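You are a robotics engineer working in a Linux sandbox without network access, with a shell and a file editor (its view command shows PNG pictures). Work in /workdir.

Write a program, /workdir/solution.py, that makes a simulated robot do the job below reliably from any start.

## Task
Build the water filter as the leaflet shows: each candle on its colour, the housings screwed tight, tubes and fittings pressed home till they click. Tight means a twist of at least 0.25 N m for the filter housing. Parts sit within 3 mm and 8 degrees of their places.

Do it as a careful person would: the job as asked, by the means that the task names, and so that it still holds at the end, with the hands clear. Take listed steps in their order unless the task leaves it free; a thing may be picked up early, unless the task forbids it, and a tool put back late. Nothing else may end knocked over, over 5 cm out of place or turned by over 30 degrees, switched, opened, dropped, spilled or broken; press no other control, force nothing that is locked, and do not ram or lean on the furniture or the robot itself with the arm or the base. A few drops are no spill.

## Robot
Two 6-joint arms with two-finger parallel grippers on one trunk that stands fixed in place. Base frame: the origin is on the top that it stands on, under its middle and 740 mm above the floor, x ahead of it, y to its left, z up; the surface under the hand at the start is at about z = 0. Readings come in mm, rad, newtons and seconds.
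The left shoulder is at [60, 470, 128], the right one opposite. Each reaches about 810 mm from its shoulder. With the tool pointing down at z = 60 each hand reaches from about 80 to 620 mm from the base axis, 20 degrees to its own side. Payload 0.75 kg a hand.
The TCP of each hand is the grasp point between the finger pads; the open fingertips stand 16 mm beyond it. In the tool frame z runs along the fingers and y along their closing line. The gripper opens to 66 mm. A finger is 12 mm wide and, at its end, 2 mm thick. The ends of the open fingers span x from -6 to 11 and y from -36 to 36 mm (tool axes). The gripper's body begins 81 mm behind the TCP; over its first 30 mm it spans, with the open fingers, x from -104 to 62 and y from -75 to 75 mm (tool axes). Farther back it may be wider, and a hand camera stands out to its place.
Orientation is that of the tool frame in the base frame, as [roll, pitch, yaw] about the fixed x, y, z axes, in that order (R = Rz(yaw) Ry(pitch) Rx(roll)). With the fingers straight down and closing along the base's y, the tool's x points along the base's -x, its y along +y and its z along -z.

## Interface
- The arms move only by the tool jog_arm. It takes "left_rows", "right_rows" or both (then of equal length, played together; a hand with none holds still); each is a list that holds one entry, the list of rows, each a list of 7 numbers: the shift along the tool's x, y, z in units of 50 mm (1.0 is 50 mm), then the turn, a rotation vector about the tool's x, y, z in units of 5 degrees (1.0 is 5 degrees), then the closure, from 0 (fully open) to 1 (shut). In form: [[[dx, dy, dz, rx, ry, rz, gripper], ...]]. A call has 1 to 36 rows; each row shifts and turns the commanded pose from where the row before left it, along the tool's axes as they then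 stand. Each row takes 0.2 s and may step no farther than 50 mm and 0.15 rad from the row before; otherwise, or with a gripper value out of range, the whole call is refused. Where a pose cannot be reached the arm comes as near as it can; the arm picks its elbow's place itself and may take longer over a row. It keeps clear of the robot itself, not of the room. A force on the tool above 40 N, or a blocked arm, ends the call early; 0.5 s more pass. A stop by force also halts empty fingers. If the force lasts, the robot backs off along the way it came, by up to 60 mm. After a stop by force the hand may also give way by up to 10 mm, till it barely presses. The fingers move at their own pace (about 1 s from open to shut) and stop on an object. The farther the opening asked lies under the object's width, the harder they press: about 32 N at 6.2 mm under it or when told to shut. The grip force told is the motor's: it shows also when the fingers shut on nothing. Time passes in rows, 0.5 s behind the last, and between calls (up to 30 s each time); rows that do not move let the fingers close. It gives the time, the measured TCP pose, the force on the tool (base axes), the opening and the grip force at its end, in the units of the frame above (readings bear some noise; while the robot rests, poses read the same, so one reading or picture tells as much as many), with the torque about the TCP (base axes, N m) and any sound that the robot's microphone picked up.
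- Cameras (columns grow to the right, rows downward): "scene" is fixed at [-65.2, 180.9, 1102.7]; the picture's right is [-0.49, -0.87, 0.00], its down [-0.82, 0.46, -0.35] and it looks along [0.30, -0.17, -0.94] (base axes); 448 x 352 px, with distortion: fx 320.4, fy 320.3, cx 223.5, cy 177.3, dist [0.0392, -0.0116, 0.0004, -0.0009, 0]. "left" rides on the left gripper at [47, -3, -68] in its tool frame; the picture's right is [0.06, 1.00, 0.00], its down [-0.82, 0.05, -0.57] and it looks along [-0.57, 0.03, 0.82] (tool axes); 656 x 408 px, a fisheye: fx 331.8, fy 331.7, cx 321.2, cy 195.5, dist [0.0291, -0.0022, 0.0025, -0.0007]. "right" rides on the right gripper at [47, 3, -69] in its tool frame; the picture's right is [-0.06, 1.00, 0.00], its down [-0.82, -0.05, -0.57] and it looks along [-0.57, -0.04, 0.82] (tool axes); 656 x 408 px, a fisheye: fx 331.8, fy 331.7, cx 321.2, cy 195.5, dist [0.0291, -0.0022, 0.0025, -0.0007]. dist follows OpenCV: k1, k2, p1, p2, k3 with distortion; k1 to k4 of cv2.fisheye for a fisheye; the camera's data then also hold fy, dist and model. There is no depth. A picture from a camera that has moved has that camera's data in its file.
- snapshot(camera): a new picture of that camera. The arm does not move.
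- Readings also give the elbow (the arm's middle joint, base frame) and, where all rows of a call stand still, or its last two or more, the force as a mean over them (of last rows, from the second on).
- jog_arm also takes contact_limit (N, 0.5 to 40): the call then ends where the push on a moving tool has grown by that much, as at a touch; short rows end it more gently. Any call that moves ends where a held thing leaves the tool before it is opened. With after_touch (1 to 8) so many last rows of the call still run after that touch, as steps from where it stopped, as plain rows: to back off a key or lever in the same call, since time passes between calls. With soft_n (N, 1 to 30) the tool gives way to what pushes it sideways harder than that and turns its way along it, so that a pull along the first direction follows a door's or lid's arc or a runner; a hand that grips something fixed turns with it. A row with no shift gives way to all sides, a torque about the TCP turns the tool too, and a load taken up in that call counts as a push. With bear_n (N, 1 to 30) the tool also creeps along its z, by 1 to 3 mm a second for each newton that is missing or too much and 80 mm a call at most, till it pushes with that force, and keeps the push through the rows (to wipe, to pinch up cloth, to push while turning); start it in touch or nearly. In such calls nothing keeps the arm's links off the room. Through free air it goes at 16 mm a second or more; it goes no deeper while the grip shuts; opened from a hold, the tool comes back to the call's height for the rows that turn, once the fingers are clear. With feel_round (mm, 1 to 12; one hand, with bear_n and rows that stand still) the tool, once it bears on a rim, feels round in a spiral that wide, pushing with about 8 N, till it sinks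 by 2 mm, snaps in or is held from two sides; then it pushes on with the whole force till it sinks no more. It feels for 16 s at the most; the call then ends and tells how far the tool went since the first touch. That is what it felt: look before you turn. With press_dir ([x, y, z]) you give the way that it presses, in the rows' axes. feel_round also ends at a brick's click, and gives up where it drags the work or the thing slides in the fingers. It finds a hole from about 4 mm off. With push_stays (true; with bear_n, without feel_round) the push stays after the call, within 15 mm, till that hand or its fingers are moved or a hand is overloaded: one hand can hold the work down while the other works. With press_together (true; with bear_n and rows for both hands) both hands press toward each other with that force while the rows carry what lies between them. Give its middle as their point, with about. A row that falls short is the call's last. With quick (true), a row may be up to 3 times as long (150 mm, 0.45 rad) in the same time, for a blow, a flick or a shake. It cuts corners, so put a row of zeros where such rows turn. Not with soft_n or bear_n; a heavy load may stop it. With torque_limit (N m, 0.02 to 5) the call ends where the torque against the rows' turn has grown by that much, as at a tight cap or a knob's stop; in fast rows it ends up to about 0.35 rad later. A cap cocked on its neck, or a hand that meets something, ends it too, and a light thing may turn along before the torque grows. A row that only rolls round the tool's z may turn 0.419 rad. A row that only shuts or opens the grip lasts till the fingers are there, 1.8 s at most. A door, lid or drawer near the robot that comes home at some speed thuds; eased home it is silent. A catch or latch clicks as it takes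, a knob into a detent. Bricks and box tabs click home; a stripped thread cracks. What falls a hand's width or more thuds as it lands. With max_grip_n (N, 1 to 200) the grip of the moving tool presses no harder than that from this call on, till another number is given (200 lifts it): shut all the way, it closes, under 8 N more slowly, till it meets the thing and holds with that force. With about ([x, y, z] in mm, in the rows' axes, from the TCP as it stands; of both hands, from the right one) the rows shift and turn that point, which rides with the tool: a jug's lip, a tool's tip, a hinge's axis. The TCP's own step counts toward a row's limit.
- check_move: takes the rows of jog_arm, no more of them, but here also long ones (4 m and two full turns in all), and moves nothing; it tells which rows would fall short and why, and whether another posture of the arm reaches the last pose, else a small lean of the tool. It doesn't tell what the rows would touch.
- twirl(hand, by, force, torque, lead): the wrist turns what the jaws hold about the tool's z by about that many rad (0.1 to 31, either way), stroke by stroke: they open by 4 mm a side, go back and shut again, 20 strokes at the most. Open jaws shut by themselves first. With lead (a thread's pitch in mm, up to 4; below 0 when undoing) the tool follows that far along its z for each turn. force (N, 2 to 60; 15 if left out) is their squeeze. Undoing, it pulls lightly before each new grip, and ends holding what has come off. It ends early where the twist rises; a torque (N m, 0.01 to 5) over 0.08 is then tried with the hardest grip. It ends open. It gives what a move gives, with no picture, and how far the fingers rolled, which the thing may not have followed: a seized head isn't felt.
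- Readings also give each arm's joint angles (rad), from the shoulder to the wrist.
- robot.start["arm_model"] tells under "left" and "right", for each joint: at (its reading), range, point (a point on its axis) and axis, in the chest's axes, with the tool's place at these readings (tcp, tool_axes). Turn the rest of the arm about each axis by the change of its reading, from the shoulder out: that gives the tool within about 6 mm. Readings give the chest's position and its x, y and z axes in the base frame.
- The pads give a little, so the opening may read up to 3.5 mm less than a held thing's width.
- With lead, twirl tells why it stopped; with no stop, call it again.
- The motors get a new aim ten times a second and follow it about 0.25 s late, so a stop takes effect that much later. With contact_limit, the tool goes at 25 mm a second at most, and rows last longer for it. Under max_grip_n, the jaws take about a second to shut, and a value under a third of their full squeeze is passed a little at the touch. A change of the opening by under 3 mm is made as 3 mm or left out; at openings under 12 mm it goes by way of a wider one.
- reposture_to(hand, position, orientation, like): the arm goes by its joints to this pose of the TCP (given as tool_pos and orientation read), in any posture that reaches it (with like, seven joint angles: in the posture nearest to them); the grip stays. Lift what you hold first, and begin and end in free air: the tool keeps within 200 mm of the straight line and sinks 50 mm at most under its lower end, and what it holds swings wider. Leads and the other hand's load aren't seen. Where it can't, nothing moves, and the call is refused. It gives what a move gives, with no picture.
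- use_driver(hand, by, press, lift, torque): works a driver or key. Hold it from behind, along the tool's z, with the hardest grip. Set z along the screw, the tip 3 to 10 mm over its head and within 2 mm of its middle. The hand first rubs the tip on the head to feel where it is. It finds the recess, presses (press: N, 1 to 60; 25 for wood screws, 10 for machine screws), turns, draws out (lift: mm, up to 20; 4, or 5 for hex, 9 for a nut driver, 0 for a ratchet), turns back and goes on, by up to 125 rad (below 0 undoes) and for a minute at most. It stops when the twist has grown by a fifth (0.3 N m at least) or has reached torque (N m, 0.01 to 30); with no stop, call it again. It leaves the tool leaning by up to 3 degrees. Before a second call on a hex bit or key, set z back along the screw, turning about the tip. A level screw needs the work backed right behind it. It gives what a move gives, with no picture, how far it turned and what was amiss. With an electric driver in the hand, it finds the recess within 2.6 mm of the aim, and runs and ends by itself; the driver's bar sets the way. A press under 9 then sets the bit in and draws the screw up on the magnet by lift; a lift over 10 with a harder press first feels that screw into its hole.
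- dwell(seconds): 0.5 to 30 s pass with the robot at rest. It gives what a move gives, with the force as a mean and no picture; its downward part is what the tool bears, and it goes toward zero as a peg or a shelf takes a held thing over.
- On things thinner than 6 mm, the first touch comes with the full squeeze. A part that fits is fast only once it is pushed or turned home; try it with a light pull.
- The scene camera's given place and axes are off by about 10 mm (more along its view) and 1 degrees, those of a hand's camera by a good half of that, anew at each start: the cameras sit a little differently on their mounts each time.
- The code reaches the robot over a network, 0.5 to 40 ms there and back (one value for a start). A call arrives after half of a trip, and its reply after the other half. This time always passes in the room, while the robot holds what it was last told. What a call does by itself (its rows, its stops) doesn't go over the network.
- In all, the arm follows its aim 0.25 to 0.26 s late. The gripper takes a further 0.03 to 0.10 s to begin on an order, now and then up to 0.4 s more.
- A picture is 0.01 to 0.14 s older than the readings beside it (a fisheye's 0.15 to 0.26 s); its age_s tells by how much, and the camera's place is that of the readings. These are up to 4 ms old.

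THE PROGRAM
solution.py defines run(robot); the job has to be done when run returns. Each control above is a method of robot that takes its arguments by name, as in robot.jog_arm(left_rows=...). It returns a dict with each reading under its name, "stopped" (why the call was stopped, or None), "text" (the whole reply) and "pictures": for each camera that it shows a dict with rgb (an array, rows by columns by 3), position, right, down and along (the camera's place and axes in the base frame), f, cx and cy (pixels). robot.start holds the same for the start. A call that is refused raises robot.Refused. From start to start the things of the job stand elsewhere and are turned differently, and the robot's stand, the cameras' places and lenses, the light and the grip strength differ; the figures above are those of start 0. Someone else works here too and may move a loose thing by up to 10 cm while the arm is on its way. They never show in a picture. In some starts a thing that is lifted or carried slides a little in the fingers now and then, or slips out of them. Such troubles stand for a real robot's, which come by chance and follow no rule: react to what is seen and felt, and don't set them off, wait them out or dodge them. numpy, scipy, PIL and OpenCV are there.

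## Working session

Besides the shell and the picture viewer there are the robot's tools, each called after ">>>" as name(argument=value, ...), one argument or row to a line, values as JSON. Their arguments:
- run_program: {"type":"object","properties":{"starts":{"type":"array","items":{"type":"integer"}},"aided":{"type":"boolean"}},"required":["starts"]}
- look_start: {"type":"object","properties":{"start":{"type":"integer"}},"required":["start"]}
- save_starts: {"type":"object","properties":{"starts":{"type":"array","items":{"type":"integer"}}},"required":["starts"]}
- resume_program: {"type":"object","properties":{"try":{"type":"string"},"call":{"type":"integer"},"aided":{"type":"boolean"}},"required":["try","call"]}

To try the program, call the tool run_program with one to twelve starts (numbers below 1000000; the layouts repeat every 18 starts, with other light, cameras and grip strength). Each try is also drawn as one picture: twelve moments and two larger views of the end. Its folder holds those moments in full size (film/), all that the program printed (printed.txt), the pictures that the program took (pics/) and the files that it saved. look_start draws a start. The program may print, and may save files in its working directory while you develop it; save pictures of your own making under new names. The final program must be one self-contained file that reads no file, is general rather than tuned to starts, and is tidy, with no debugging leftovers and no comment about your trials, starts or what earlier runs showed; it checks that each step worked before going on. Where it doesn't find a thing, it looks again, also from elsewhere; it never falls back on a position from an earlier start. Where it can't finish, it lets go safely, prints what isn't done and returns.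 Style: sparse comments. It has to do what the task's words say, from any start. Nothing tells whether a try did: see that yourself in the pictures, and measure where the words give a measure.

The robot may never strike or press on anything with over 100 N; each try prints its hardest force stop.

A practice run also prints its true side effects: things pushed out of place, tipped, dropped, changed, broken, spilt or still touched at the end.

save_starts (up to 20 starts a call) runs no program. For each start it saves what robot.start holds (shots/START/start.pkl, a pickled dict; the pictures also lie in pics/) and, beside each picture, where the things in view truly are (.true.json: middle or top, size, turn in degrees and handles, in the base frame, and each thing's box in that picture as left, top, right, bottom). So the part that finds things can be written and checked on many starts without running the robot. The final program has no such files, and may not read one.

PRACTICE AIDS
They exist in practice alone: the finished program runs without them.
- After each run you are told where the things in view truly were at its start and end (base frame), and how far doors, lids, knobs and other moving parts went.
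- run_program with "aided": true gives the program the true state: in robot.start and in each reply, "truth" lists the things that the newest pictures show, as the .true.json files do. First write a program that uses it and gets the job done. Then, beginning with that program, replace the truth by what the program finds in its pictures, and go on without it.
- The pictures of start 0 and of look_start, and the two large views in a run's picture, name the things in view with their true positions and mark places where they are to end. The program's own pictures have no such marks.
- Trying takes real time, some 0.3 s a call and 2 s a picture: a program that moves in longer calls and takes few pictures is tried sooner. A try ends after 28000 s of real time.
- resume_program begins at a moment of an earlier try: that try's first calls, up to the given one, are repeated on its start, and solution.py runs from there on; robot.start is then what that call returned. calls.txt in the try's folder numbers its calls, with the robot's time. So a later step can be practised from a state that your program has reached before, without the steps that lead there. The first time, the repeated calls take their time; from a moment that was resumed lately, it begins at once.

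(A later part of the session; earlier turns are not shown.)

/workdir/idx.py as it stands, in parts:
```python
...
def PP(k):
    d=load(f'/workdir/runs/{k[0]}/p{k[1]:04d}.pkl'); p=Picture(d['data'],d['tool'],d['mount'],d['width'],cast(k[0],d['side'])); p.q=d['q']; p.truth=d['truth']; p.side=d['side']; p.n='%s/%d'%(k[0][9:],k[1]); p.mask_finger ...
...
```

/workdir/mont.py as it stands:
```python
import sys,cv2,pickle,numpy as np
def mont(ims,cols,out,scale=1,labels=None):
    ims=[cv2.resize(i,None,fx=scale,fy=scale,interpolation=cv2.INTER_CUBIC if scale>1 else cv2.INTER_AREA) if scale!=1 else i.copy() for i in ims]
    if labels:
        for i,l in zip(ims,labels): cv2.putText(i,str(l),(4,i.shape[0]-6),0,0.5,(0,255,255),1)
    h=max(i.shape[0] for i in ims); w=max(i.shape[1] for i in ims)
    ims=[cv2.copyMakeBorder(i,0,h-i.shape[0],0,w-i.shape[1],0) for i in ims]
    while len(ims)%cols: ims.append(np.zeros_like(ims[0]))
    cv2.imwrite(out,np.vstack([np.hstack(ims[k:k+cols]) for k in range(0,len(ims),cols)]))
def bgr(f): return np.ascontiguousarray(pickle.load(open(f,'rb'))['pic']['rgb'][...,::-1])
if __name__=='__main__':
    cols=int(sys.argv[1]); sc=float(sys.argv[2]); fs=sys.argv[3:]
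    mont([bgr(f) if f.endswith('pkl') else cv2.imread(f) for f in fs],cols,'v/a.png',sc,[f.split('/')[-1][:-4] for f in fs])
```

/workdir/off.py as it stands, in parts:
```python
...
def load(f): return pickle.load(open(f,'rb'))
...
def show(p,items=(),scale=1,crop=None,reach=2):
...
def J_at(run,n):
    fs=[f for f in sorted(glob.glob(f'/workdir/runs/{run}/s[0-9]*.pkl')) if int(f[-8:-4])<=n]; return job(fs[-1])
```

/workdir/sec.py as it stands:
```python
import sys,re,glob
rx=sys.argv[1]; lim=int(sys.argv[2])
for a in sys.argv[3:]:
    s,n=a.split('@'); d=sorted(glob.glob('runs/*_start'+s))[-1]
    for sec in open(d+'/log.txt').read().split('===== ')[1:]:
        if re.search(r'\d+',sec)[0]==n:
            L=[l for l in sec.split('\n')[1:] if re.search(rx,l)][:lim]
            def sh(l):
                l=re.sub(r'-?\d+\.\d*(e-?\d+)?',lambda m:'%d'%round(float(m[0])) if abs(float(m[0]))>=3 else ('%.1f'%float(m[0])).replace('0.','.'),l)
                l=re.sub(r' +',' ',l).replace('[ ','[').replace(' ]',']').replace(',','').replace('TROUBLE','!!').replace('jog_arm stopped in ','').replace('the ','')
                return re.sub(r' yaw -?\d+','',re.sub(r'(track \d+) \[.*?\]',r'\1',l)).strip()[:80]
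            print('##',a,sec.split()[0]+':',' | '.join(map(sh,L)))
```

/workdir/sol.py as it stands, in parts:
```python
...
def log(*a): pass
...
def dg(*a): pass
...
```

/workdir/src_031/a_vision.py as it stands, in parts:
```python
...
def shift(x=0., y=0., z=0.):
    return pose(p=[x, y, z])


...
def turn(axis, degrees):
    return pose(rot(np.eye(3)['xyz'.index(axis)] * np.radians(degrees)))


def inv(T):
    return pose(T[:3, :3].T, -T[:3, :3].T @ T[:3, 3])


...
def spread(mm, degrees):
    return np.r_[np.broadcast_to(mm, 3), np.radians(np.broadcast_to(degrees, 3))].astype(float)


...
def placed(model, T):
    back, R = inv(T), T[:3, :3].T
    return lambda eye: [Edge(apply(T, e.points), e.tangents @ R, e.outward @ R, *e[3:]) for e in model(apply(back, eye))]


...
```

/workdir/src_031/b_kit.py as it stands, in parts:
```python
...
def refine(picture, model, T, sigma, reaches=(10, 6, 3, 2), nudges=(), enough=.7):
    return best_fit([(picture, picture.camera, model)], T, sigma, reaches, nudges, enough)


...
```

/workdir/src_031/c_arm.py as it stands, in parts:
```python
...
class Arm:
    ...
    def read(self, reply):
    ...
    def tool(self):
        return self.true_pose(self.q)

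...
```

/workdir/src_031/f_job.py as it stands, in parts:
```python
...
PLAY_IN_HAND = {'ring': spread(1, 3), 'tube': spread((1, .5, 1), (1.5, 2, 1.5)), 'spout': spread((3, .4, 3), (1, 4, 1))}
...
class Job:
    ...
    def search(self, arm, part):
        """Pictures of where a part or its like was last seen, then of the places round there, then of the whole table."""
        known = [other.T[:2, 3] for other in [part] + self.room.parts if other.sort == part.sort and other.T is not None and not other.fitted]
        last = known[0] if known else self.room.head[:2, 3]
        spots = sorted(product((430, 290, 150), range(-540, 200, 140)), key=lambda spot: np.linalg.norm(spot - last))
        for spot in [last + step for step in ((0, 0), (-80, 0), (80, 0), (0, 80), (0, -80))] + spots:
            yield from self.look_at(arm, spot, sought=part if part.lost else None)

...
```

```bash
cd /workdir && export OMP_NUM_THREADS=1; python3 sec.py 'head|TROUBLE' 24 83@379 83@546 83@933;  python3 sec.py '.' 14 74@1776 79@1450 79@1162; python3 sec.py 'over| in |turn|reseat|TROUBLE|AFTER' 30 78@496; tail -5 runs/031_start73/log.txt | cut -c1-200
```

```text
## 83@379 cream: head [.2 -.5 -.2 -.0 .0 -.1] 25 95 | !! 399 head is not where it was | head again 404 [1.5 -1.3 -.5 .0 -.0 -.1] 145 370 | head [-1.4 .6 -.0 -.0 .0 .0] 28 95 | !! 408 head is not where it was | head again 413 [-.6 -.2 -.1 .0 -.0 .1] 139 379 | head [-.5 .6 -.1 .0 .0 -.1] 30 95 | !! 448 head is not where it was | head again 453 [.0 -.2 .0 .0 -.0 .1] 132 380 | head [-.3 1.3 -.2 -.0 .0 -.1] 31 95 | !! 457 head is not where it was | head again 462 [-.2 .3 -.4 .0 -.0 .1] 125 375 | head [-.5 1.1 -.4 -.0 .0 -.1] 33 94 | head [-.5 1.3 -.1 -.1 -.1 -.1] 48 115 | head [-.3 1.4 .1 -.0 -.0 .0] 52 115 | head [-.7 1.2 -.2 -.1 -.0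 -.1] 52 127
## 83@546 black: head [-.3 1.2 -.3 -.0 -.0 -.1] 34 113 | !! 563 head is not where it was | head again 568 [-.2 .2 -.2 -.0 -.0 -.1] 83 376 | head [.6 1.7 -.9 -.0 .0 -.2] 31 96 | !! 572 head is not where it was | head again 577 [.4 .1 -.1 -.0 -.0 -.3] 80 377 | head [-.3 1.6 .0 -.0 -.0 -.1] 93 178 | head [-.2 1.3 .1 -.1 -.1 -.1] 96 178
## 83@933 housing: head [-.7 1.7 -.7 -.0 .0 .2] 46 87 | head [-1.1 1.3 .3 .0 -.0 -.0] 19 76 | !! 956 head is not where it was | head again 961 [-.1 .1 -.3 .0 -.0 -.1] 64 409 | head [-.9 1.2 -.1 -.0 -.0 .0] 33 75 | head [-1.3 1.4 .3 -.0 -.0 .0] 18 76 | !! 971 head is not where it was | head again 976 [-.6 .0 -.4 .1 -.0 .1] 60 397 | head [-.6 1.2 -.4 .0 .0 .1] 42 82 | head [-1.0 1.5 .2 .0 .0 -.1] 20 74 | !! 1018 head is not where it was | head again 1023 [-.3 .1 -.2 .0 -.0 -.0] 68 409 | head [-.8 1.2 -.6 -.0 .0 .1] 38 75 | head [-1.1 1.6 .1 .0 .0 -.1] 17 72 | !! 1033 head is not where it was | head again 1038 [.5 .2 -.3 .0 -.0 -.2] 67 405 | head [-.7 1.2 -.4 -.0 .0 .1] 44 82 | head [-.6 -5 -.6 -.0 -.0 .1] 17 66 | !! 1083 head is not where it was | head again 1088 [-.1 .8 -.2 .0 -.0 -.1] 58 411 | head [-.8 1.0 -.2 .0 .0 .1] 40 78 | head [-1.1 1.5 .3 .0 -.0 -.0] 21 74 | !! 1098 head is not where it was | head again 1103 [.5 .4 -.4 .0 -.0 -.1] 58 414
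## 74@1776 spout: rolled 1781 [.3 1.9 .9 -2.4 -2.4 1.1] 52 128 not 45 | hand 1781 [-.5 .8 1.0 -2.5 -7 2.3] 45 126 | spare 9 | head [2.5 -.7 1.0 -.0 .0 -.0] 139 186 | over 1790 [1.2 -5 22 -.4 -.1 .3] | in [-.2 -5 21 -.9 .3 .6] [5 -2.8 15] | #1792 t=2969 jog_arm ['right tool went since first touch: [-10 -1.9 -.5]'] | felt [9 -4 21 -1.6 .5 -.1] [-4 -5 6] | !! 1794 spout is not in fingers | confirm 1801 [8 -2.1 .1 -1.5 -4 -27] 22 97 | turn spout 0 0 | plan right 13 lean 42 from [-.6 .3 -.7] to [-.6 .3 -.7] 8 | track 1804 18 58 | !! 1804 spout is not where it was
## 79@1450 spout: rolled 1455 [2.8 -1.5 .9 25 3 .7] 57 123 not 42 | hand 1455 [2.8 -1.5 .9 25 3 .7] 57 123 | spare -6 | head [2.6 -2.2 .8 .0 -.1 -.1] 167 259 | over 1464 [-.2 -.3 23 .1 .0 .2] | in [-1.1 -.3 23 .0 .8 -.0] [11 13 27] | #1466 t=2297 jog_arm ['right tool went since first touch: [9 .9 .0]'] | felt [-9 .8 23 1.9 .1 -1.9] [-1.9 4 8] | !! 1468 spout is not in fingers | confirm 1475 [-1.8 2.7 -.1 3.0 1.8 4] 42 90 | turn spout 0 0 | plan right 10 lean 42 from [-.6 .3 -.8] to [-.6 .3 -.7] 8 | track 1478 12 56 | !! 1478 spout is not where it was
## 79@1162 tube: plan right 9 lean 22 from [.2 .3 -.9] to [.2 .3 -.9] 9 | track 1168 113 121 | track 1171 103 129 | at [-2.8 -1.8 -4 -.1 -.2 .0] [2.8 7 .6] | !! 1176 hand does not get to tube | plan left 12 lean 22 from [.2 -.3 -.9] to [.2 -.3 -.9] 9 | track 1186 123 125 | track 1189 108 126 | at [.9 -.5 -.3 -.1 .3 -.2] [-6 7 1.0] | width 8 32 | hand 1196 [1.2 -.0 5 .8 -1.5 -.9] 105 114 | spare 12 | head [-.6 -.2 -.1 -.1 .1 -.0] 124 134 | over 1204 [.0 .2 19 .4 -.3 -.1] TRUE [235 -132] z[48 104] tilt 1
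## 78@496 housing: over 526 [.1 -.5 12 .1 -.7 .1] [6 9 .1] | in [-3 -.7 9 -.0 -.0 .3] [-.1 2.3 9] | turn 533 137 [-1.3 -.1 -.7 -.9 -.0 136] [1.6 1.1 .0] [.1 -.2 .1] TRUE [301 -168] | turn 538 273 [.2 -.6 -.5 -.8 -.2 137] [-1.9 -2.5 .2] [.1 .0 .1] TRUE [302 -169]  | turn 542 410 [-1.9 .9 -.4 -.2 -.2 136] [2.1 3 .0] [.2 -.0 .1] TRUE [301 -168] z[ | turn 547 547 [1.3 -.6 .0 -.5 -.4 137] [5 5 1.0] [-.1 .0 .2] TRUE [302 -169] z[34 | turn 553 684 [-1.1 .6 .1 .3 -.3 137] [2.9 3 .5] [-.1 .2 .1] TRUE [302 -169] z[34 | turn 559 820 [-1.2 .4 -.8 .2 -.5 137] [1.9 3 -.7] [.0 .1 .1] TRUE [302 -168] z[3 | turn 564 957 [-1.2 -.5 1.6 -.8 -.1 137] [1.4 2.8 1.9] [.1 -.0 .2] TRUE [301 -168 | turn 571 1094 [.4 1.1 -.2 .3 -.7 136] [2.8 1.2 .4] [-.1 .1 .1] TRUE [302 -170] z | turn 579 1231 [-1.9 1.9 -.1 .4 -.4 137] [5 6 -.2] [.1 .0 .1] TRUE [300 -169] z[3 | turn 585 1367 [.7 -1.4 -.8 -1.4 -.2 137] [.7 1.3 -1.9] [.0 -.1 .1] TRUE [303 -16 | turn 591 1504 [-.8 -.1 -1.4 -.2 -.3 136] [1.6 -.3 -.1] [-.1 -.1 .1] TRUE [302 -1 | reseated [.3 .4 -7 -.3 -.0 .2] [-3 -1.7 2.5] TRUE [302 -169] z[43 143] tilt 0 | !! 600 housing does not come tight | turn 611 137 [.3 -.7 .7 .5 -.6 137] [3 4 5] [-.8 .2 .2] TRUE [301 -169] z[42 142 | turn 616 274 [.4 -.9 .3 .3 .2 136] [2.8 4 1.2] [-.5 .0 .2] TRUE [301 -169] z[41  | turn 621 410 [-.4 -.0 1.7 .4 -.4 136] [6 8 1.8] [-.8 .2 .2] TRUE [301 -169] z[40 | turn 626 547 [.8 -1.2 .1 .1 -.0 136] [-2.1 -1.9 1.9] [-.7 .0 .2] TRUE [302 -169] | turn 631 683 [1.2 -1.6 .9 .1 -.7 136] [2.5 2.2 .7] [-.7 -.1 .1] TRUE [301 -169]  | turn 636 820 [1.0 -1.4 .5 .3 -.9 136] [5 5 1.0] [-.7 .1 .1] TRUE [301 -169] z[36 | turn 641 956 [-.1 -.8 .4 -.1 .7 137] [-1.9 -6 .4] [.6 .1 .1] TRUE [301 -169] z[3 | #647 t=924 row 30 (right hand): torque grew by amount asked [] | turn 647 1085 [-.2 .1 .6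 .4 -.5 128] [-.6 -.2 -.2] [-.2 -.2 -.2] TRUE [301 -169] | AFTER housing 657 [-.4 .3 -1.4 -.1 1.2 .4] 79 100 TRUE [301 -169] z[34 134] tilt
   #2060 t=3597 jog_arm  ['heard: snap']
 tamp 30 [ 5.63 -0.47 -1.18  0.77  1.73 -0.09] [-2.   1.6 26.5] snap 
 AFTER snap 2062 
STATE 2063
END 2068 3607.9
```

```bash
cd /workdir && export OMP_NUM_THREADS=1; cat > t1.py <<'E'
from idx import *
ims=[]
for n in (398,404,955,961):
    try: p=PP(('031_start83',n))
    except Exception: p=PP(('031_start83',n+1))
    J=J_at('031_start83',n); f=refine(p,head_model,J.room.head,spread((3,3,1),(.15,.15,.5)),(14,8,5,3,2)); print(f.hits,f.tried,p.cast)
    ims.append(show(p,[(f.T,head_model)]))
ims+=[show(PP(('031_start74',1781))),show(PP(('031_start79',1455)))]
mont(ims,2,'v/a.png')
E
python3 t1.py; sed -n 1,150p src/a_vision.py | grep -n "" | sed -n 60,135p; cat src/d_calib.py
```

```text
28 158 [1.03 1.   0.93]
144 370 [1.03 1.   0.93]
20 181 [1.03 1.   0.93]
65 409 [1.03 1.   0.93]
60:
61:
62:def unit(v):
63:    return v / (np.linalg.norm(v, axis=-1, keepdims=True) + 1e-12)
64:
65:
66:def yaw_of(T):
67:    return np.degrees(np.arctan2(T[1, 0] - T[0, 1], T[0, 0] + T[1, 1]))
68:
69:
70:def tilt_of(T):
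71:    return np.degrees(np.arccos(np.clip(T[2, 2], -1, 1)))
72:
73:
74:def upright(p, yaw=0.):
75:    return pose(p=p) @ turn('z', yaw)
76:
77:
78:def spread(mm, degrees):
79:    return np.r_[np.broadcast_to(mm, 3), np.radians(np.broadcast_to(degrees, 3))].astype(float)
80:
81:
82:def ramp(x, a, b):
83:    return np.clip((x - a) / (b - a), 0, 1)
84:
85:
86:# ---------------------------------------------------------------- pictures
87:
88:def tint(colours, name):
89:    """How well white-balanced colours match a named material, from 0 to 1."""
90:    if name is None:
91:        return np.ones(colours.shape[:-1], np.float32)
92:    flat = np.maximum(colours, 1e-3).astype(np.float32).reshape(-1, 1, 3)
93:    h, s, v = np.moveaxis(cv2.cvtColor(flat, cv2.COLOR_RGB2HSV).reshape(colours.shape), -1, 0)
94:    hue, sat, val = TINTS[name]
95:    fit = 1. if hue is None else ramp(np.abs((h - hue[0] + 180) % 360 - 180), hue[1] + hue[2], hue[1])
96:    for x, edges in ((s, sat), (v, val)):
97:        for none, full in edges:
98:            fit = fit * ramp(x, none, full)
99:    return fit
100:
101:
102:TINTS = {
103:    'blue': ((218, 18, 8), [(.25, .5)], [(.12, .2)]),
104:    'green': ((135, 25, 8), [(.2, .4)], [(.08, .15)]),
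105:    'teal': ((180, 16, 8), [(.25, .45)], [(.08, .15)]),
106:    'petrol': ((180, 22, 10), [(.15, .3)], [(.04, .08)]),
107:    'cream': ((42, 10, 8), [(.08, .17), (.48, .38)], [(.35, .5)]),
108:    'yellow': ((45, 8, 5), [(.55, .7)], [(.25, .4)]),
109:    'ochre': ((45, 9, 5), [(.3, .45)], [(.05, .1)]),
110:    'orange': ((20, 7, 4), [(.62, .74)], [(.15, .28)]),
111:    'amber': ((20, 11, 5), [(.4, .6)], [(.12, .22)]),
112:    'glass': ((215, 25, 15), [(.02, .1), (.55, .45)], [(.3, .42)]),
113:    'red': ((2, 10, 8), [(.35, .55)], [(.2, .32)]),
114:    'wood': ((27, 8, 8), [(.25, .4)], [(.12, .2)]),
115:    'black': (None, [(.4, .25)], [(.42, .3)]),
116:    'dark': (None, [], [(.4, .28)]),
117:    'grey': (None, [(.25, .14)], [(.3, .42)]),
118:    'white': (None, [(.2, .1)], [(.45, .65)]),
119:}
120:
121:Edge = namedtuple('Edge', 'points tangents outward inner outer')
122:Fit = namedtuple('Fit', 'T hits tried')
123:
124:
125:def line(a, b, outward, n, inner, outer=None):
126:    a, b = np.array(a, float), np.array(b, float)
127:    points = a + np.linspace(0, 1, n)[:, None] * (b - a)
128:    return Edge(points, np.tile(unit(b - a), (n, 1)), np.tile(np.array(outward, float), (n, 1)), inner, outer)
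129:
130:
131:def circle(centre, radius, n, inner, outer=None, hole=False):
132:    a = np.arange(n) * 2 * np.pi / n
133:    out = np.c_[np.cos(a), np.sin(a), 0 * a]
134:    return Edge(centre + radius * out, np.cross(UP, out), -out if hole else out, inner, outer)
135:


# ---------------------------------------------------------------- calibration

def find_head(picture):
    """The filter head, from its green and its cream seat."""
    spots = {colour: [picture.on_level(b.mean(0), DISC) for b in picture.blobs(colour, 120)] for colour in ('green', 'cream')}
    best = Fit(None, 0, 0)
    for green in spots['green']:
        for cream in spots['cream']:
            way = cream - green
            if abs(np.linalg.norm(way) - 180) < 25:
                guess = upright((green + cream) / 2 * [1, 1, 0], np.degrees(np.arctan2(-way[0], way[1])))
                found = fit([(picture, picture.camera, head_model)], guess, spread(20, 6), (20, 12, 6, 3, 2))
                if found.hits > best.hits:
                    best = found
    return best


def fit_mount(arm, pictures):
    """Where the camera really sits, from the outlines of the fingers."""
    views = [(p, np.eye(4), finger_model(p.width)) for p in pictures]
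    given = inv(arm.mount)
    best = max((fit(views, given, spread(8, .5), (24, 12, 6, 3, 2), start=nudge @ given) for nudge in [np.eye(4), *around(6, 4)]),
               key=lambda found: found.hits)
    if best.hits < .45 * best.tried:
        raise Trouble('the fingers are not seen clearly')
    arm.mount = inv(best.T)


def fit_joints(arm, sightings, head, head_known):
    """Joint offsets that make all sightings of the head agree; returns the head's pose."""
    loose, tight = spread(50, 10), spread(2, .5)
    sure = np.r_[np.radians([1 if head_known else .01, .6, .6, 2, 2, 3]), (2, 2, 3) if head_known else (.01, .01, 3)]

    def misses(x):
        arm.offsets, arm.base = x[:6], x[6:9]
        T = upright([*x[9:11], 0], x[11]) if not head_known else head
        out = [to_vec(inv(arm.true_pose(q) @ arm.mount) @ T @ inv(seen)) / spread(.5, .15) for q, seen in sightings]
        return np.r_[np.ravel(out), x[:9] / sure]

    x = least_squares(misses, np.r_[arm.offsets, arm.base, head[:2, 3], yaw_of(head)], loss='soft_l1', x_scale=[.01] * 6 + [1] * 6).x
    arm.offsets, arm.base = x[:6], x[6:9]
    return head if head_known else upright([*x[9:11], 0], x[11])


SURVEYS = {
    'right': [((-25, -10, 200), 0, 0, 0), ((-70, -60, 150), 0, 20, 0), ((-10, -110, 160), 80, 0, 0), ((-10, 20, 150), 55, 25, 0),
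              ((-30, 80, 160), -50, 0, 0), ((-50, 0, 160), 0, -10, -20)],
    'left': [((-20, 200, 230), -80, 10, 0), ((-50, 130, 205), -70, 28, 0), ((-70, 150, 205), -20, 10, -20), ((-10, 170, 205), -120, 10, 0),
             ((-10, 190, 205), -85, 0, 0)],
}


def calibrate(arm, head=None):
    """Looks at the head and the fingers from several sides to learn the camera's mount and the joints' offsets."""
    known = head is not None
    if not known:
        for spot in ((280, -170, 240), (280, -260, 240), (260, -80, 240), (210, -170, 260), (350, -170, 240)):
            arm.move(hand_at(spot), wait=1)
            found = find_head(arm.look(masked=False))
            if found.hits > 150:
                head = upright(found.T[:3, 3] * [1, 1, 0], yaw_of(found.T))
                break
        else:
            raise Trouble('the filter head is not found')
    pictures = []
    for k, (spot, *angles) in enumerate(SURVEYS[arm.side]):
        T = head @ hand_at(spot, *angles)
        while arm.joints_for(T) is None and np.linalg.norm(T[:3, 3] - arm.points[1]) > 400:
            T = pose(p=10 * unit((arm.points[1] - T[:3, 3]) * [1, 1, 0])) @ T
        arm.closure = (0., .45, 0., .3, 0., .15)[k]
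        arm.move(T, wait=2)
        pictures.append(arm.look(masked=False))
    arm.cast = np.median([picture.cast for picture in pictures], 0)
    fit_mount(arm, pictures)
    for picture in pictures:
        picture.mount = arm.mount
        picture.mask_fingers()
    for _ in range(2):
        sightings = []
        for picture in pictures:
            picture.tool = arm.true_pose(picture.q)
            view = [(picture, picture.camera, head_model)]
            found = fit(view, head, spread(20, 6), (20, 12, 6, 3, 2))
            if found.hits < .6 * found.tried:
                found = max(found, find_head(picture), key=lambda f: f.hits)
            if found.hits > max(110, .5 * found.tried):
                sightings.append((picture.q, inv(picture.camera) @ found.T))
                head = fit_joints(arm, sightings, head, known)
        if len(sightings) == len(pictures):
            break
    if len(sightings) < 3:
        raise Trouble('the %s arm could not be calibrated' % arm.side)
    return head
```

View /workdir/v/a.png

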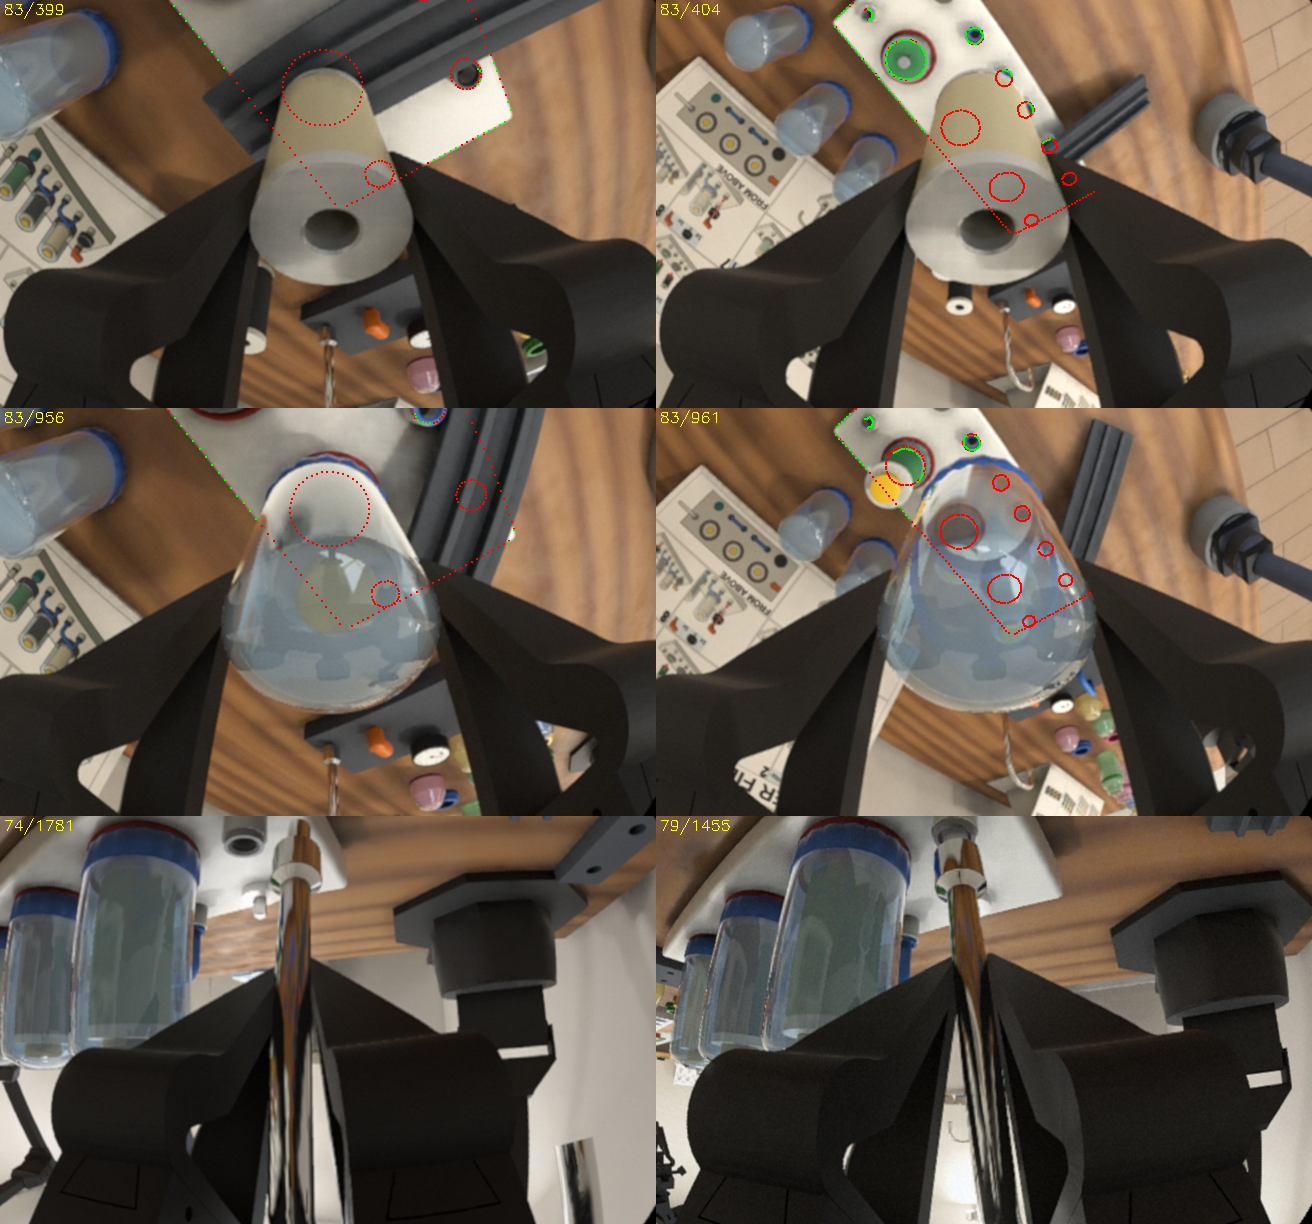

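```bash
cd /workdir && export OMP_NUM_THREADS=1; cat > t2.py <<'E'
import re,glob
for f in sorted(glob.glob('runs/029*/log.txt')+glob.glob('runs/03*/log.txt')):
    s=open(f).read(); e=re.search(r'===== elbow (\d+) ([\d.]+)',s); m=re.search(r'===== spout (\d+) ([\d.]+)',s)
    if e and m:
        sec=s[m.start():].split('===== ')[1]; h=re.search(r' hand .*',sec)
        print(f[5:16],'%4.0f'%(float(m[2])-float(e[2])),h and h[0],len(re.findall(' over ',sec)),'snap' in sec)
E
python3 t2.py; python3 sec.py 'plan|width|TROUB|lies|FORC|AFTER' 60 83@61
```

```text
029_start49   57  hand 1887 [ 1.81 -0.17 -4.67 -0.25 -3.94  0.19] 107 112 1 True
029_start50   39  hand 1591 [ 1.32 -0.09 -2.46 -0.29 -1.13  0.26] 121 126 1 True
029_start51   28 None 0 False
029_start52  368  hand 1573 [ 0.57  0.   -1.04 -0.17 -0.81  0.2 ] 104 108 1 True
029_start53  251  hand 2117 [ 1.55  0.06 -1.66 -0.26 -1.56  0.31] 87 98 1 True
029_start54  239  hand 1685 [ 2.96 -0.04 -2.92 -0.14 -1.87  0.08] 120 124 2 True
029_start55  264  hand 2038 [ 2.65 -0.07 -0.26 -0.21 -1.4   0.21] 100 104 1 True
029_start56  187  hand 1475 [ 1.17 -0.09 -0.91 -0.27 -2.82  0.21] 121 124 1 True
029_start57   39  hand 1448 [ 1.39 -0.06 -1.11 -0.19 -2.06  0.14] 95 99 1 True
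029_start58  271  hand 1554 [ 0.31  0.02  0.25 -0.29  1.26  0.14] 111 114 1 True
029_start59   22 None 0 False
029_start60  224  hand 1532 [ 2.18 -0.05 -4.9  -0.04 -4.77  0.04] 117 123 1 True
030_start61   36  hand 824 [ 1.78 -0.   -2.86 -0.23 -1.64  0.19] 125 125 1 True
030_start62   42  hand 866 [ 4.21  0.04 -2.35 -0.23 -5.51  0.14] 116 121 1 True
030_start63   35  hand 984 [ 0.72  0.03 -3.68 -0.17 -2.1   0.24] 93 103 1 True
030_start64   42  hand 906 [-0.13  0.4   0.34  0.24  0.71 -0.24] 112 127 1 True
030_start65   45  hand 814 [ 1.17 -0.06 -2.79 -0.22  0.59  0.28] 94 99 1 True
030_start66   38  hand 926 [ 2.24  0.01  2.68 -0.05 -3.85  0.16] 121 124 1 True
030_start67   42  hand 892 [ 1.75 -0.13 -3.85 -0.26 -2.48  0.25] 119 125 1 True
030_start68   52  hand 828 [ 1.52 -0.04 -4.56 -0.14 -1.96  0.19] 123 126 1 True
030_start69   40  hand 894 [ 1.32 -0.05 -3.81 -0.33 -0.96  0.38] 94 98 1 True
030_start70   60  hand 978 [ 1.04  0.02 -2.03 -0.11 -3.16  0.12] 100 103 1 True
030_start71   43  hand 857 [ 0.94  0.11 -0.55 -0.16 -0.72  0.29] 106 112 1 True
030_start72   43  hand 891 [ 0.19 -0.04 -3.45 -0.14 -1.74  0.12] 121 127 1 True
031_start73   46  hand 1996 [-0.06 -0.15  4.49 -0.23  2.69  0.21] 97 103 1 True
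031_start74  271  hand 1781 [-0.51  0.84  1.01 -2.45 -7.05  2.27] 45 126 1 False
031_start75  480  hand 1363 [ 0.45  0.05 -0.06 -0.16 -0.89  0.11] 100 104 1 True
031_start76  394  hand 1229 [-0.32 -0.07  0.72 -0.27 -0.23  0.24] 114 118 1 True
031_start77  432  hand 2176 [ 2.83  0.09 -4.3  -0.1  -3.21  0.05] 112 119 1 True
031_start78   39  hand 974 [ 2.12 -0.18 -3.6   0.8  -1.78 -0.74] 101 104 1 True
031_start79  300  hand 1455 [ 2.81 -1.48  0.88 24.7   3.38  0.73] 57 123 1 False
031_start80  434  hand 1985 [ 2.52 -0.    2.94 -0.17 -5.43  0.22] 106 111 1 True
031_start81  315  hand 1096 [ 0.81 -0.07 -0.14 -0.19 -1.08  0.2 ] 116 122 1 True
031_start82  453  hand 1389 [ 4.49 -0.18 -3.76 -0.23 -1.85  0.32] 79 82 1 True
031_start83  490  hand 2239 [ 1.64  0.02 -3.21 -0.08 -2.83  0.1 ] 124 126 1 True
031_start84   46  hand 1585 [ 1.14 -0.06 -2.28 -0.28 -5.24  0.19] 114 123 1 True
## 83@61 ring: plan right 1 lean 0 from [.0 .0 -1.0] to [.0 .0 -1.0] 4 | width 4 14 | FORCED DROP 78 [291 -108 65] | !! 79 dropped | lies 95 [285 -110 40] 21 30 444 480 TRUE [285 -111] z[26 58] tilt 21 | plan right 7 lean 15 from [.1 .2 -1.0] to [-.2 .2 -1.0] 4 | width .0 1.0 | !! 103 ring is not in fingers | lies 119 [286 -110 40] 21 29 433 480 TRUE [285 -111] z[26 58] tilt 21 | plan right 8 lean 15 from [.1 .1 -1.0] to [-.2 .2 -1.0] 4 | width .0 1.0 | !! 129 ring is not in fingers | lies 145 [284 -112 40] 21 30 440 480 TRUE [283 -114] z[27 58] tilt 22 | plan right 8 lean 15 from [.1 .0 -1.0] to [-.2 .2 -1.0] 4 | width .0 14 | !! 153 ring is not in fingers | lies 169 [284 -112 39] 21 29 439 480 TRUE [283 -114] z[27 58] tilt 22 | plan right 8 lean 15 from [.1 -.0 -1.0] to [-.2 .2 -1.0] 4 | width .0 5 | !! 177 ring is not in fingers | lies 193 [284 -112 40] 21 30 441 480 TRUE [283 -114] z[27 58] tilt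 22 | plan right 8 lean 0 from [.3 .1 -.9] to [.0 .0 -1.0] 4 | width 4 14 | AFTER ring 225 [.0 1.0 9 -16 -10 .3] 92 104 TRUE [297 -108] z[29 53] tilt 19 | AFTER ring 247 [.2 .3 -.1 -2.2 -.4 -.1] 57 68 TRUE [296 -107] z[30 34] tilt 0
```

```bash
cd /workdir && export OMP_NUM_THREADS=1; cat > t3.py <<'E'
from idx import *
import re
ims=[]
for run,n in (('031_start74',1781),('031_start79',1455),('031_start81',1096)):
    p=PP((run,n)); J=J_at(run,n); part=J.room.parts[-1]; pads=shift(4,0,7); print(p.width)
    model=placed(part.kind.whole,inv(pads)@part.hold)
    fits=[refine(p,model,p.tool@pads@shift(x,0,z)@turn('y',a),PLAY_IN_HAND['spout'],(16,10,6,3,2)) for x,z in ((0,0),(7,7),(-7,-7),(14,14),(-14,-14)) for a in (-10,0,10,20)]
    f=max(fits,key=merit); print(dg(inv(p.tool@pads)@f.T),f.hits,f.tried)
    ims.append(show(p,[(p.tool@pads,model)],2)[:400,450:850]); ims.append(show(p,[(f.T,model)],2)[:400,450:850])
mont(ims[0::2]+ims[1::2],3,'v/a.png')
E
python3 t3.py; for s in 74 79; do awk '/===== fetch spout/{c=1} /===== elbow/{c=0} c' runs/031_start$s/log.txt | cut -c1-150; done
```

```text
4.9
[ 18.31  -0.09   7.56  -0.39 -21.89   0.36] 87 109
8.6
[ 10.96  -1.43  11.08   3.42 -10.73  -2.72] 92 112
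8.1
[ 0.91 -0.07 -0.31 -0.18 -1.43  0.2 ] 116 122
===== fetch spout 1572
 turn spout 25 0
 plan left 6 lean 42 from [ 0.63 -0.24 -0.74] to [ 0.68  0.01 -0.74] 8
 track 1579 [-1.1   1.2   0.14 -0.05  0.01  0.  ] 48 56
 track 1582 [ 0.07  0.22  0.37 -0.02 -0.03  0.  ] 43 54
 at [ 0.18 -0.45 -0.02 -0.03  0.05  0.27] [-2.8  6.2  3.1]
 width 8.2 33.2
 confirm 1591 [-1.73 -1.16 -0.36 -0.52  0.67 -2.7 ] 84 111
 plan right 11 lean 49 from [ 0.76  0.02 -0.65] to [-0.73  0.2  -0.66] 8
 track 1595 [ 1.06  0.36  0.17 -0.04 -0.01 -0.  ] 39 52
 track 1598 [-0.4   0.14  0.33  0.03 -0.05  0.  ] 35 51
 at [-0.65 -0.34  0.86 -0.01  0.06  0.13] [ -4.2 -10.6   1.6]
 width 8.2 32.7
===== fetch spout 1251
 turn spout 65 0
 plan left 17 lean 42 from [ 0.62 -0.28 -0.73] to [ 0.51  0.45 -0.73] 8
 track 1257 [-1.54 -3.85  0.12 -0.02  0.03 -0.  ] 50 55
 track 1260 [-0.28  0.37  0.41 -0.04 -0.08  0.  ] 53 53
 at [-0.65 -0.16  0.47 -0.08  0.12  0.11] [-5.5  7.   2.8]
 width 8.1 31.7
 confirm 1269 [-3.19 -0.51 -0.27 -1.2   2.71  2.48] 78 111
 plan right 10 lean 42 from [ 0.5   0.42 -0.76] to [-0.61  0.28 -0.74] 8
 track 1273 [ 0.74 -2.32 -0.03  0.03  0.03 -0.  ] 54 55
 track 1276 [ 0.07  0.23  0.19  0.1  -0.    0.  ] 53 53
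 at [ 0.4   0.9  -0.62 -0.27 -0.06 -0.24] [ -9.7 -14.3  -0.2]
 width 8.1 32.2
```

View /workdir/v/a.png

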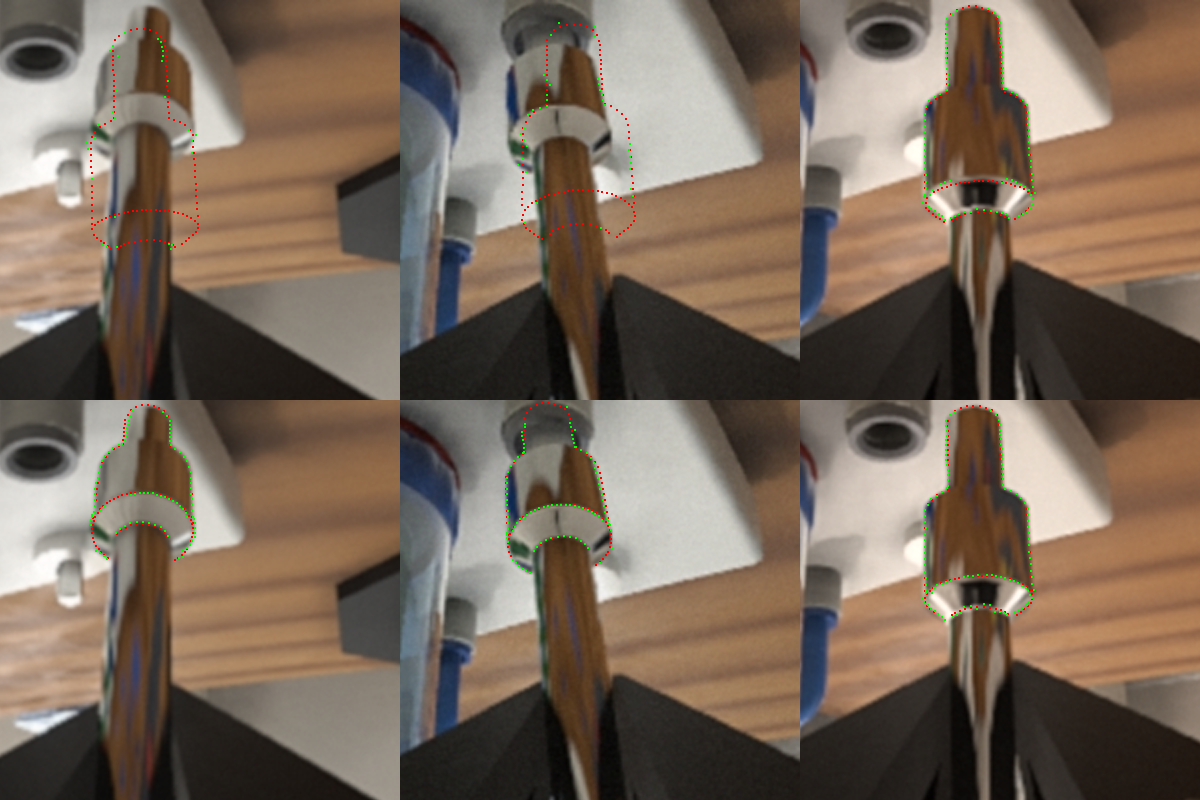

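```bash
cd /workdir && export OMP_NUM_THREADS=1; cat > t4.py <<'E'
from off import *
for run,a,b in (('031_start74',1599,1782),('031_start79',1277,1456)):
    for n,f,g,kw,r in load(f'runs/{run}/calls.pkl'):
        if a<=n<=b and 'right_rows' in kw: print(n,f,g,len(kw['right_rows'][0]),r['t'],r['right_tool_pos'],r['right_force'],r['right_gripper_width'],r['right_finger_force'],r['stopped'])
E
python3 t4.py; ls runs/031_start74/film; python3 sec.py 'plan|width|TROUB|lies|FORC|AFTER|relay' 14 74@1603 79@1281
```

```text
1599 drive settle 1 2657.6 [312.9, 40.4, 66.4] [-4.2, -10.6, 1.6] 29.9 0.0 None
1600 grip grasp 2 2658.9 [313.2, 40.8, 66.2] [-2.7, -11.5, 1.8] 8.2 32.7 None
1601 drive move 7 2660.8 [312.6, 39.7, 98.6] [0.7, -0.3, -5.5] 5.6 32.4 None
1602 drive follow 36 2669.0 [307.3, -320.2, 215.1] [9.0, 3.1, 0.1] 5.4 33.0 None
1603 drive follow 3 2670.1 [306.4, -319.0, 130.2] [2.2, 1.2, 3.8] 5.4 32.7 None
1776 checkpoint run 1 2941.0 [306.1, -319.1, 129.4] [-0.4, -0.2, 2.0] 4.9 32.9 None
1778 drive follow 2 2945.5 [307.4, -317.3, 131.7] [-1.9, -0.5, -5.5] 4.9 33.7 None
1779 drive move 4 2946.8 [314.7, -338.5, 122.7] [1.5, 1.5, 3.2] 4.9 33.0 None
1780 look _dlook 1 2947.6 [314.6, -338.8, 122.3] [1.8, 1.4, 2.7] 4.9 33.4 None
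1782 drive move 4 2949.8 [308.1, -326.0, 120.4] [7.3, -3.9, -1.4] 5.1 33.2 None
1277 drive settle 1 1955.2 [466.2, 73.5, 63.4] [-8.8, -13.2, 1.1] 30.0 0.0 None
1278 drive settle 1 1956.0 [466.1, 74.4, 63.8] [-9.7, -14.3, -0.2] 30.0 0.1 None
1279 grip grasp 2 1957.3 [466.1, 75.2, 63.2] [-8.7, -11.2, 1.2] 8.1 32.2 None
1280 drive move 7 1959.2 [464.2, 73.7, 89.2] [1.5, 2.6, -6.0] 8.1 32.4 None
1281 drive follow 28 1965.6 [307.4, -324.2, 137.9] [1.6, 1.7, 2.3] 8.1 32.2 None
1450 checkpoint run 1 2265.3 [307.1, -324.5, 137.4] [0.4, 0.8, 2.5] 8.1 32.0 None
1452 drive follow 2 2270.3 [308.8, -322.9, 136.1] [-7.4, -2.6, 4.5] 8.1 32.3 None
1453 drive move 4 2271.6 [315.0, -335.2, 125.9] [4.5, 8.8, 9.9] 8.6 32.2 None
1454 look _dlook 1 2272.3 [315.0, -335.4, 125.8] [4.5, 8.1, 9.4] 8.6 32.2 None
1456 drive move 4 2274.7 [306.9, -321.8, 121.1] [-6.0, 5.1, -0.4] 11.0 32.1 None
00_0s.png
01_72s.png
02_139s.png
03_327s.png
04_510s.png
05_882s.png
06_1090s.png
07_1513s.png
08_1861s.png
09_2581s.png
10_3023s.png
11_3455s.png
## 74@1603 elbow: plan left 3 lean 10 from [-.0 -.2 -1.0] to [.0 -.2 -1.0] 15 | width 15 33 | FORCED DROP 1620 [290 -17 69] | !! 1621 dropped | lies 1637 [291 10 4] 86 -2.4 220 358 TRUE [261 12] z[-2.0 31] tilt 90 | relay? inf inf | !! 1637 elbow cannot be reached | lies 1652 [290 10 4] 85 -1.6 227 385 TRUE [261 12] z[-2.0 31] tilt 90 | relay? inf inf | !! 1652 elbow cannot be reached | lies 1667 [290 11 4] 81 -.4 214 346 TRUE [261 12] z[-2.0 31] tilt 90 | relay? inf inf | !! 1667 elbow cannot be reached | lies 1682 [290 11 5] 85 -1.1 237 360 TRUE [261 12] z[-2.0 31] tilt 90
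## 79@1281 elbow: plan left 4 lean 20 from [.0 -.3 -1.0] to [.0 -.3 -.9] 15 | width 15 32 | FORCED DROP 1294 [315 -38 82] | !! 1295 dropped | lies 1311 [410 -32 6] 90 -1.8 284 395 TRUE [421 -24] z[.0 16] tilt 90 | relay? inf inf | !! 1311 elbow cannot be reached | lies 1326 [410 -32 6] 90 -1.7 299 407 TRUE [421 -24] z[.0 16] tilt 90 | relay? inf inf | !! 1326 elbow cannot be reached | lies 1341 [410 -32 6] 90 -1.8 307 403 TRUE [421 -24] z[.0 16] tilt 90 | relay? inf inf | !! 1341 elbow cannot be reached | lies 1356 [410 -32 6] 90 -1.8 299 406 TRUE [421 -24] z[.0 16] tilt 90
```

```bash
cd /workdir && export OMP_NUM_THREADS=1; grep "=====" runs/031_start83/log.txt | head -5; python3 sec.py '.' 60 83@248 83@$(grep "===== ring" runs/031_start83/log.txt | tail -1 | cut -d' ' -f3); ls runs/031_start83 | grep '^p0[23]' | tr '\n' ' '
```

```text
===== ring 61 72.2
===== ring 248 366.7
===== ring 285 409.4
===== cream candle 379 562.1
===== black candle 546 863.0
## 83@248 ring: plan right 1 lean 0 from [.0 .0 -1.0] to [.0 .0 -1.0] 4 | track 254 90 101 | track 257 90 90 | at [-.3 .7 -.3 .4 -.1 -.2] [.1 .3 2.2] | width 4 14 | hand 265 [.1 -.1 -.4 -.4 -.2 -.2] 64 67 | spare .6 | head [.6 .3 -.1 -.1 -.1 .0] 104 132 | hook 270 [.4 -1.8 19 8 -2.6 .0] [.3 1.0 .0] [2.2 1.0 -2.2] | hook 273 [-.3 -2.5 13 8 -2.5 .1] [.3 1.0 .0] [2.4 1.8 -2.7] | hook 278 [-.2 .7 13 8 -2.4 -.3] [.3 1.0 .0] [2.6 6 -2.4] | head [.6 .1 -.2 -.1 -.0 -.0] 201 218 | AFTER ring 284 [.4 -.1 .3 -1.4 -1.0 .2] 57 69 TRUE [298 -197] z[30 34] tilt 0 | STATE 285
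## 83@285 ring: plan right 2 lean 0 from [.0 .0 -1.0] to [.0 .0 -1.0] 4 | track 291 94 94 | track 294 88 88 | at [.1 -.0 -.2 -.1 .2 .2] [.4 -.2 5] | width 4 14 | FORCED DROP 298 [356 -343 134] | !! 299 dropped | sought 304 0 [] | sought 307 18 [array([400 -469 15])] | lies 316 [401 -470 14] 29 .3 387 400 TRUE [401 -469] z[-1.0 33] tilt 151 | relay? 106 34 | plan right 34 lean 35 from [-.0 .1 -1.0] to [-.2 -.5 -.8] 4 | track 319 67 92 | track 322 30 78 | at [-.8 -.5 -.2 -.5 -.1 -.0] [.2 .3 -4] | width 5 14 | lay 329 [148 -116 .0] .0 | rolled 333 [4 -.9 3 -20 18 9] 64 73 not 17 | hand 333 [4 -.9 3 -20 18 9] 64 73 | #334 t=492 row 4 (right hand): force on tool passed its limit at 45 N (readings  | sought 341 1 [array([142 -114 49])] | lies 350 [143 -114 45] 27 32 351 464 TRUE [143 -114] z[28 64] tilt 154 | plan right 4 lean 0 from [.2 -.4 -.9] to [.0 .0 -1.0] 4 | track 353 105 112 | track 356 46 88 | at [-.3 .5 -.8 .0 -.5 .2] [-.4 8 -2.0] | width 4 14 | hand 364 [.2 -.3 .8 1.0 -1.4 -1.1] 68 70 | spare 1.2 | head [1.3 .1 -.4 -.1 -.1 -.1] 76 114 | hook 366 [.1 2.9 18 -8 -.6 -.2] [-.0 -1.0 .0] [.8 -.6 4] | hook 367 [-.6 2.9 13 -8 .2 -.0] [-.0 -1.0 .0] [-1.4 -1.5 4] | hook 372 [-.3 -.7 12 -8 .5 -.1] [-.0 -1.0 .0] [-1.9 5 -.4] | head [1.1 -.1 -.2 -.1 -.1 -.1] 170 194 | AFTER ring 378 [-.5 -.1 .2 .5 .9 .0] 48 70 TRUE [300 -287] z[30 34] tilt 180 | STATE 379
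p0210.pkl p0225.pkl p0228.pkl p0247.pkl p0251.pkl p0254.pkl p0257.pkl p0265.pkl p0284.pkl p0288.pkl p0291.pkl p0294.pkl p0304.pkl p0307.pkl p0310.pkl p0313.pkl p0316.pkl p0319.pkl p0322.pkl p0333.pkl p0341.pkl p0344.pkl p0347.pkl p0350.pkl p0353.pkl p0356.pkl p0364.pkl p0378.pkl p0382.pkl p0385.pkl p0388.pkl p0399.pkl 
```

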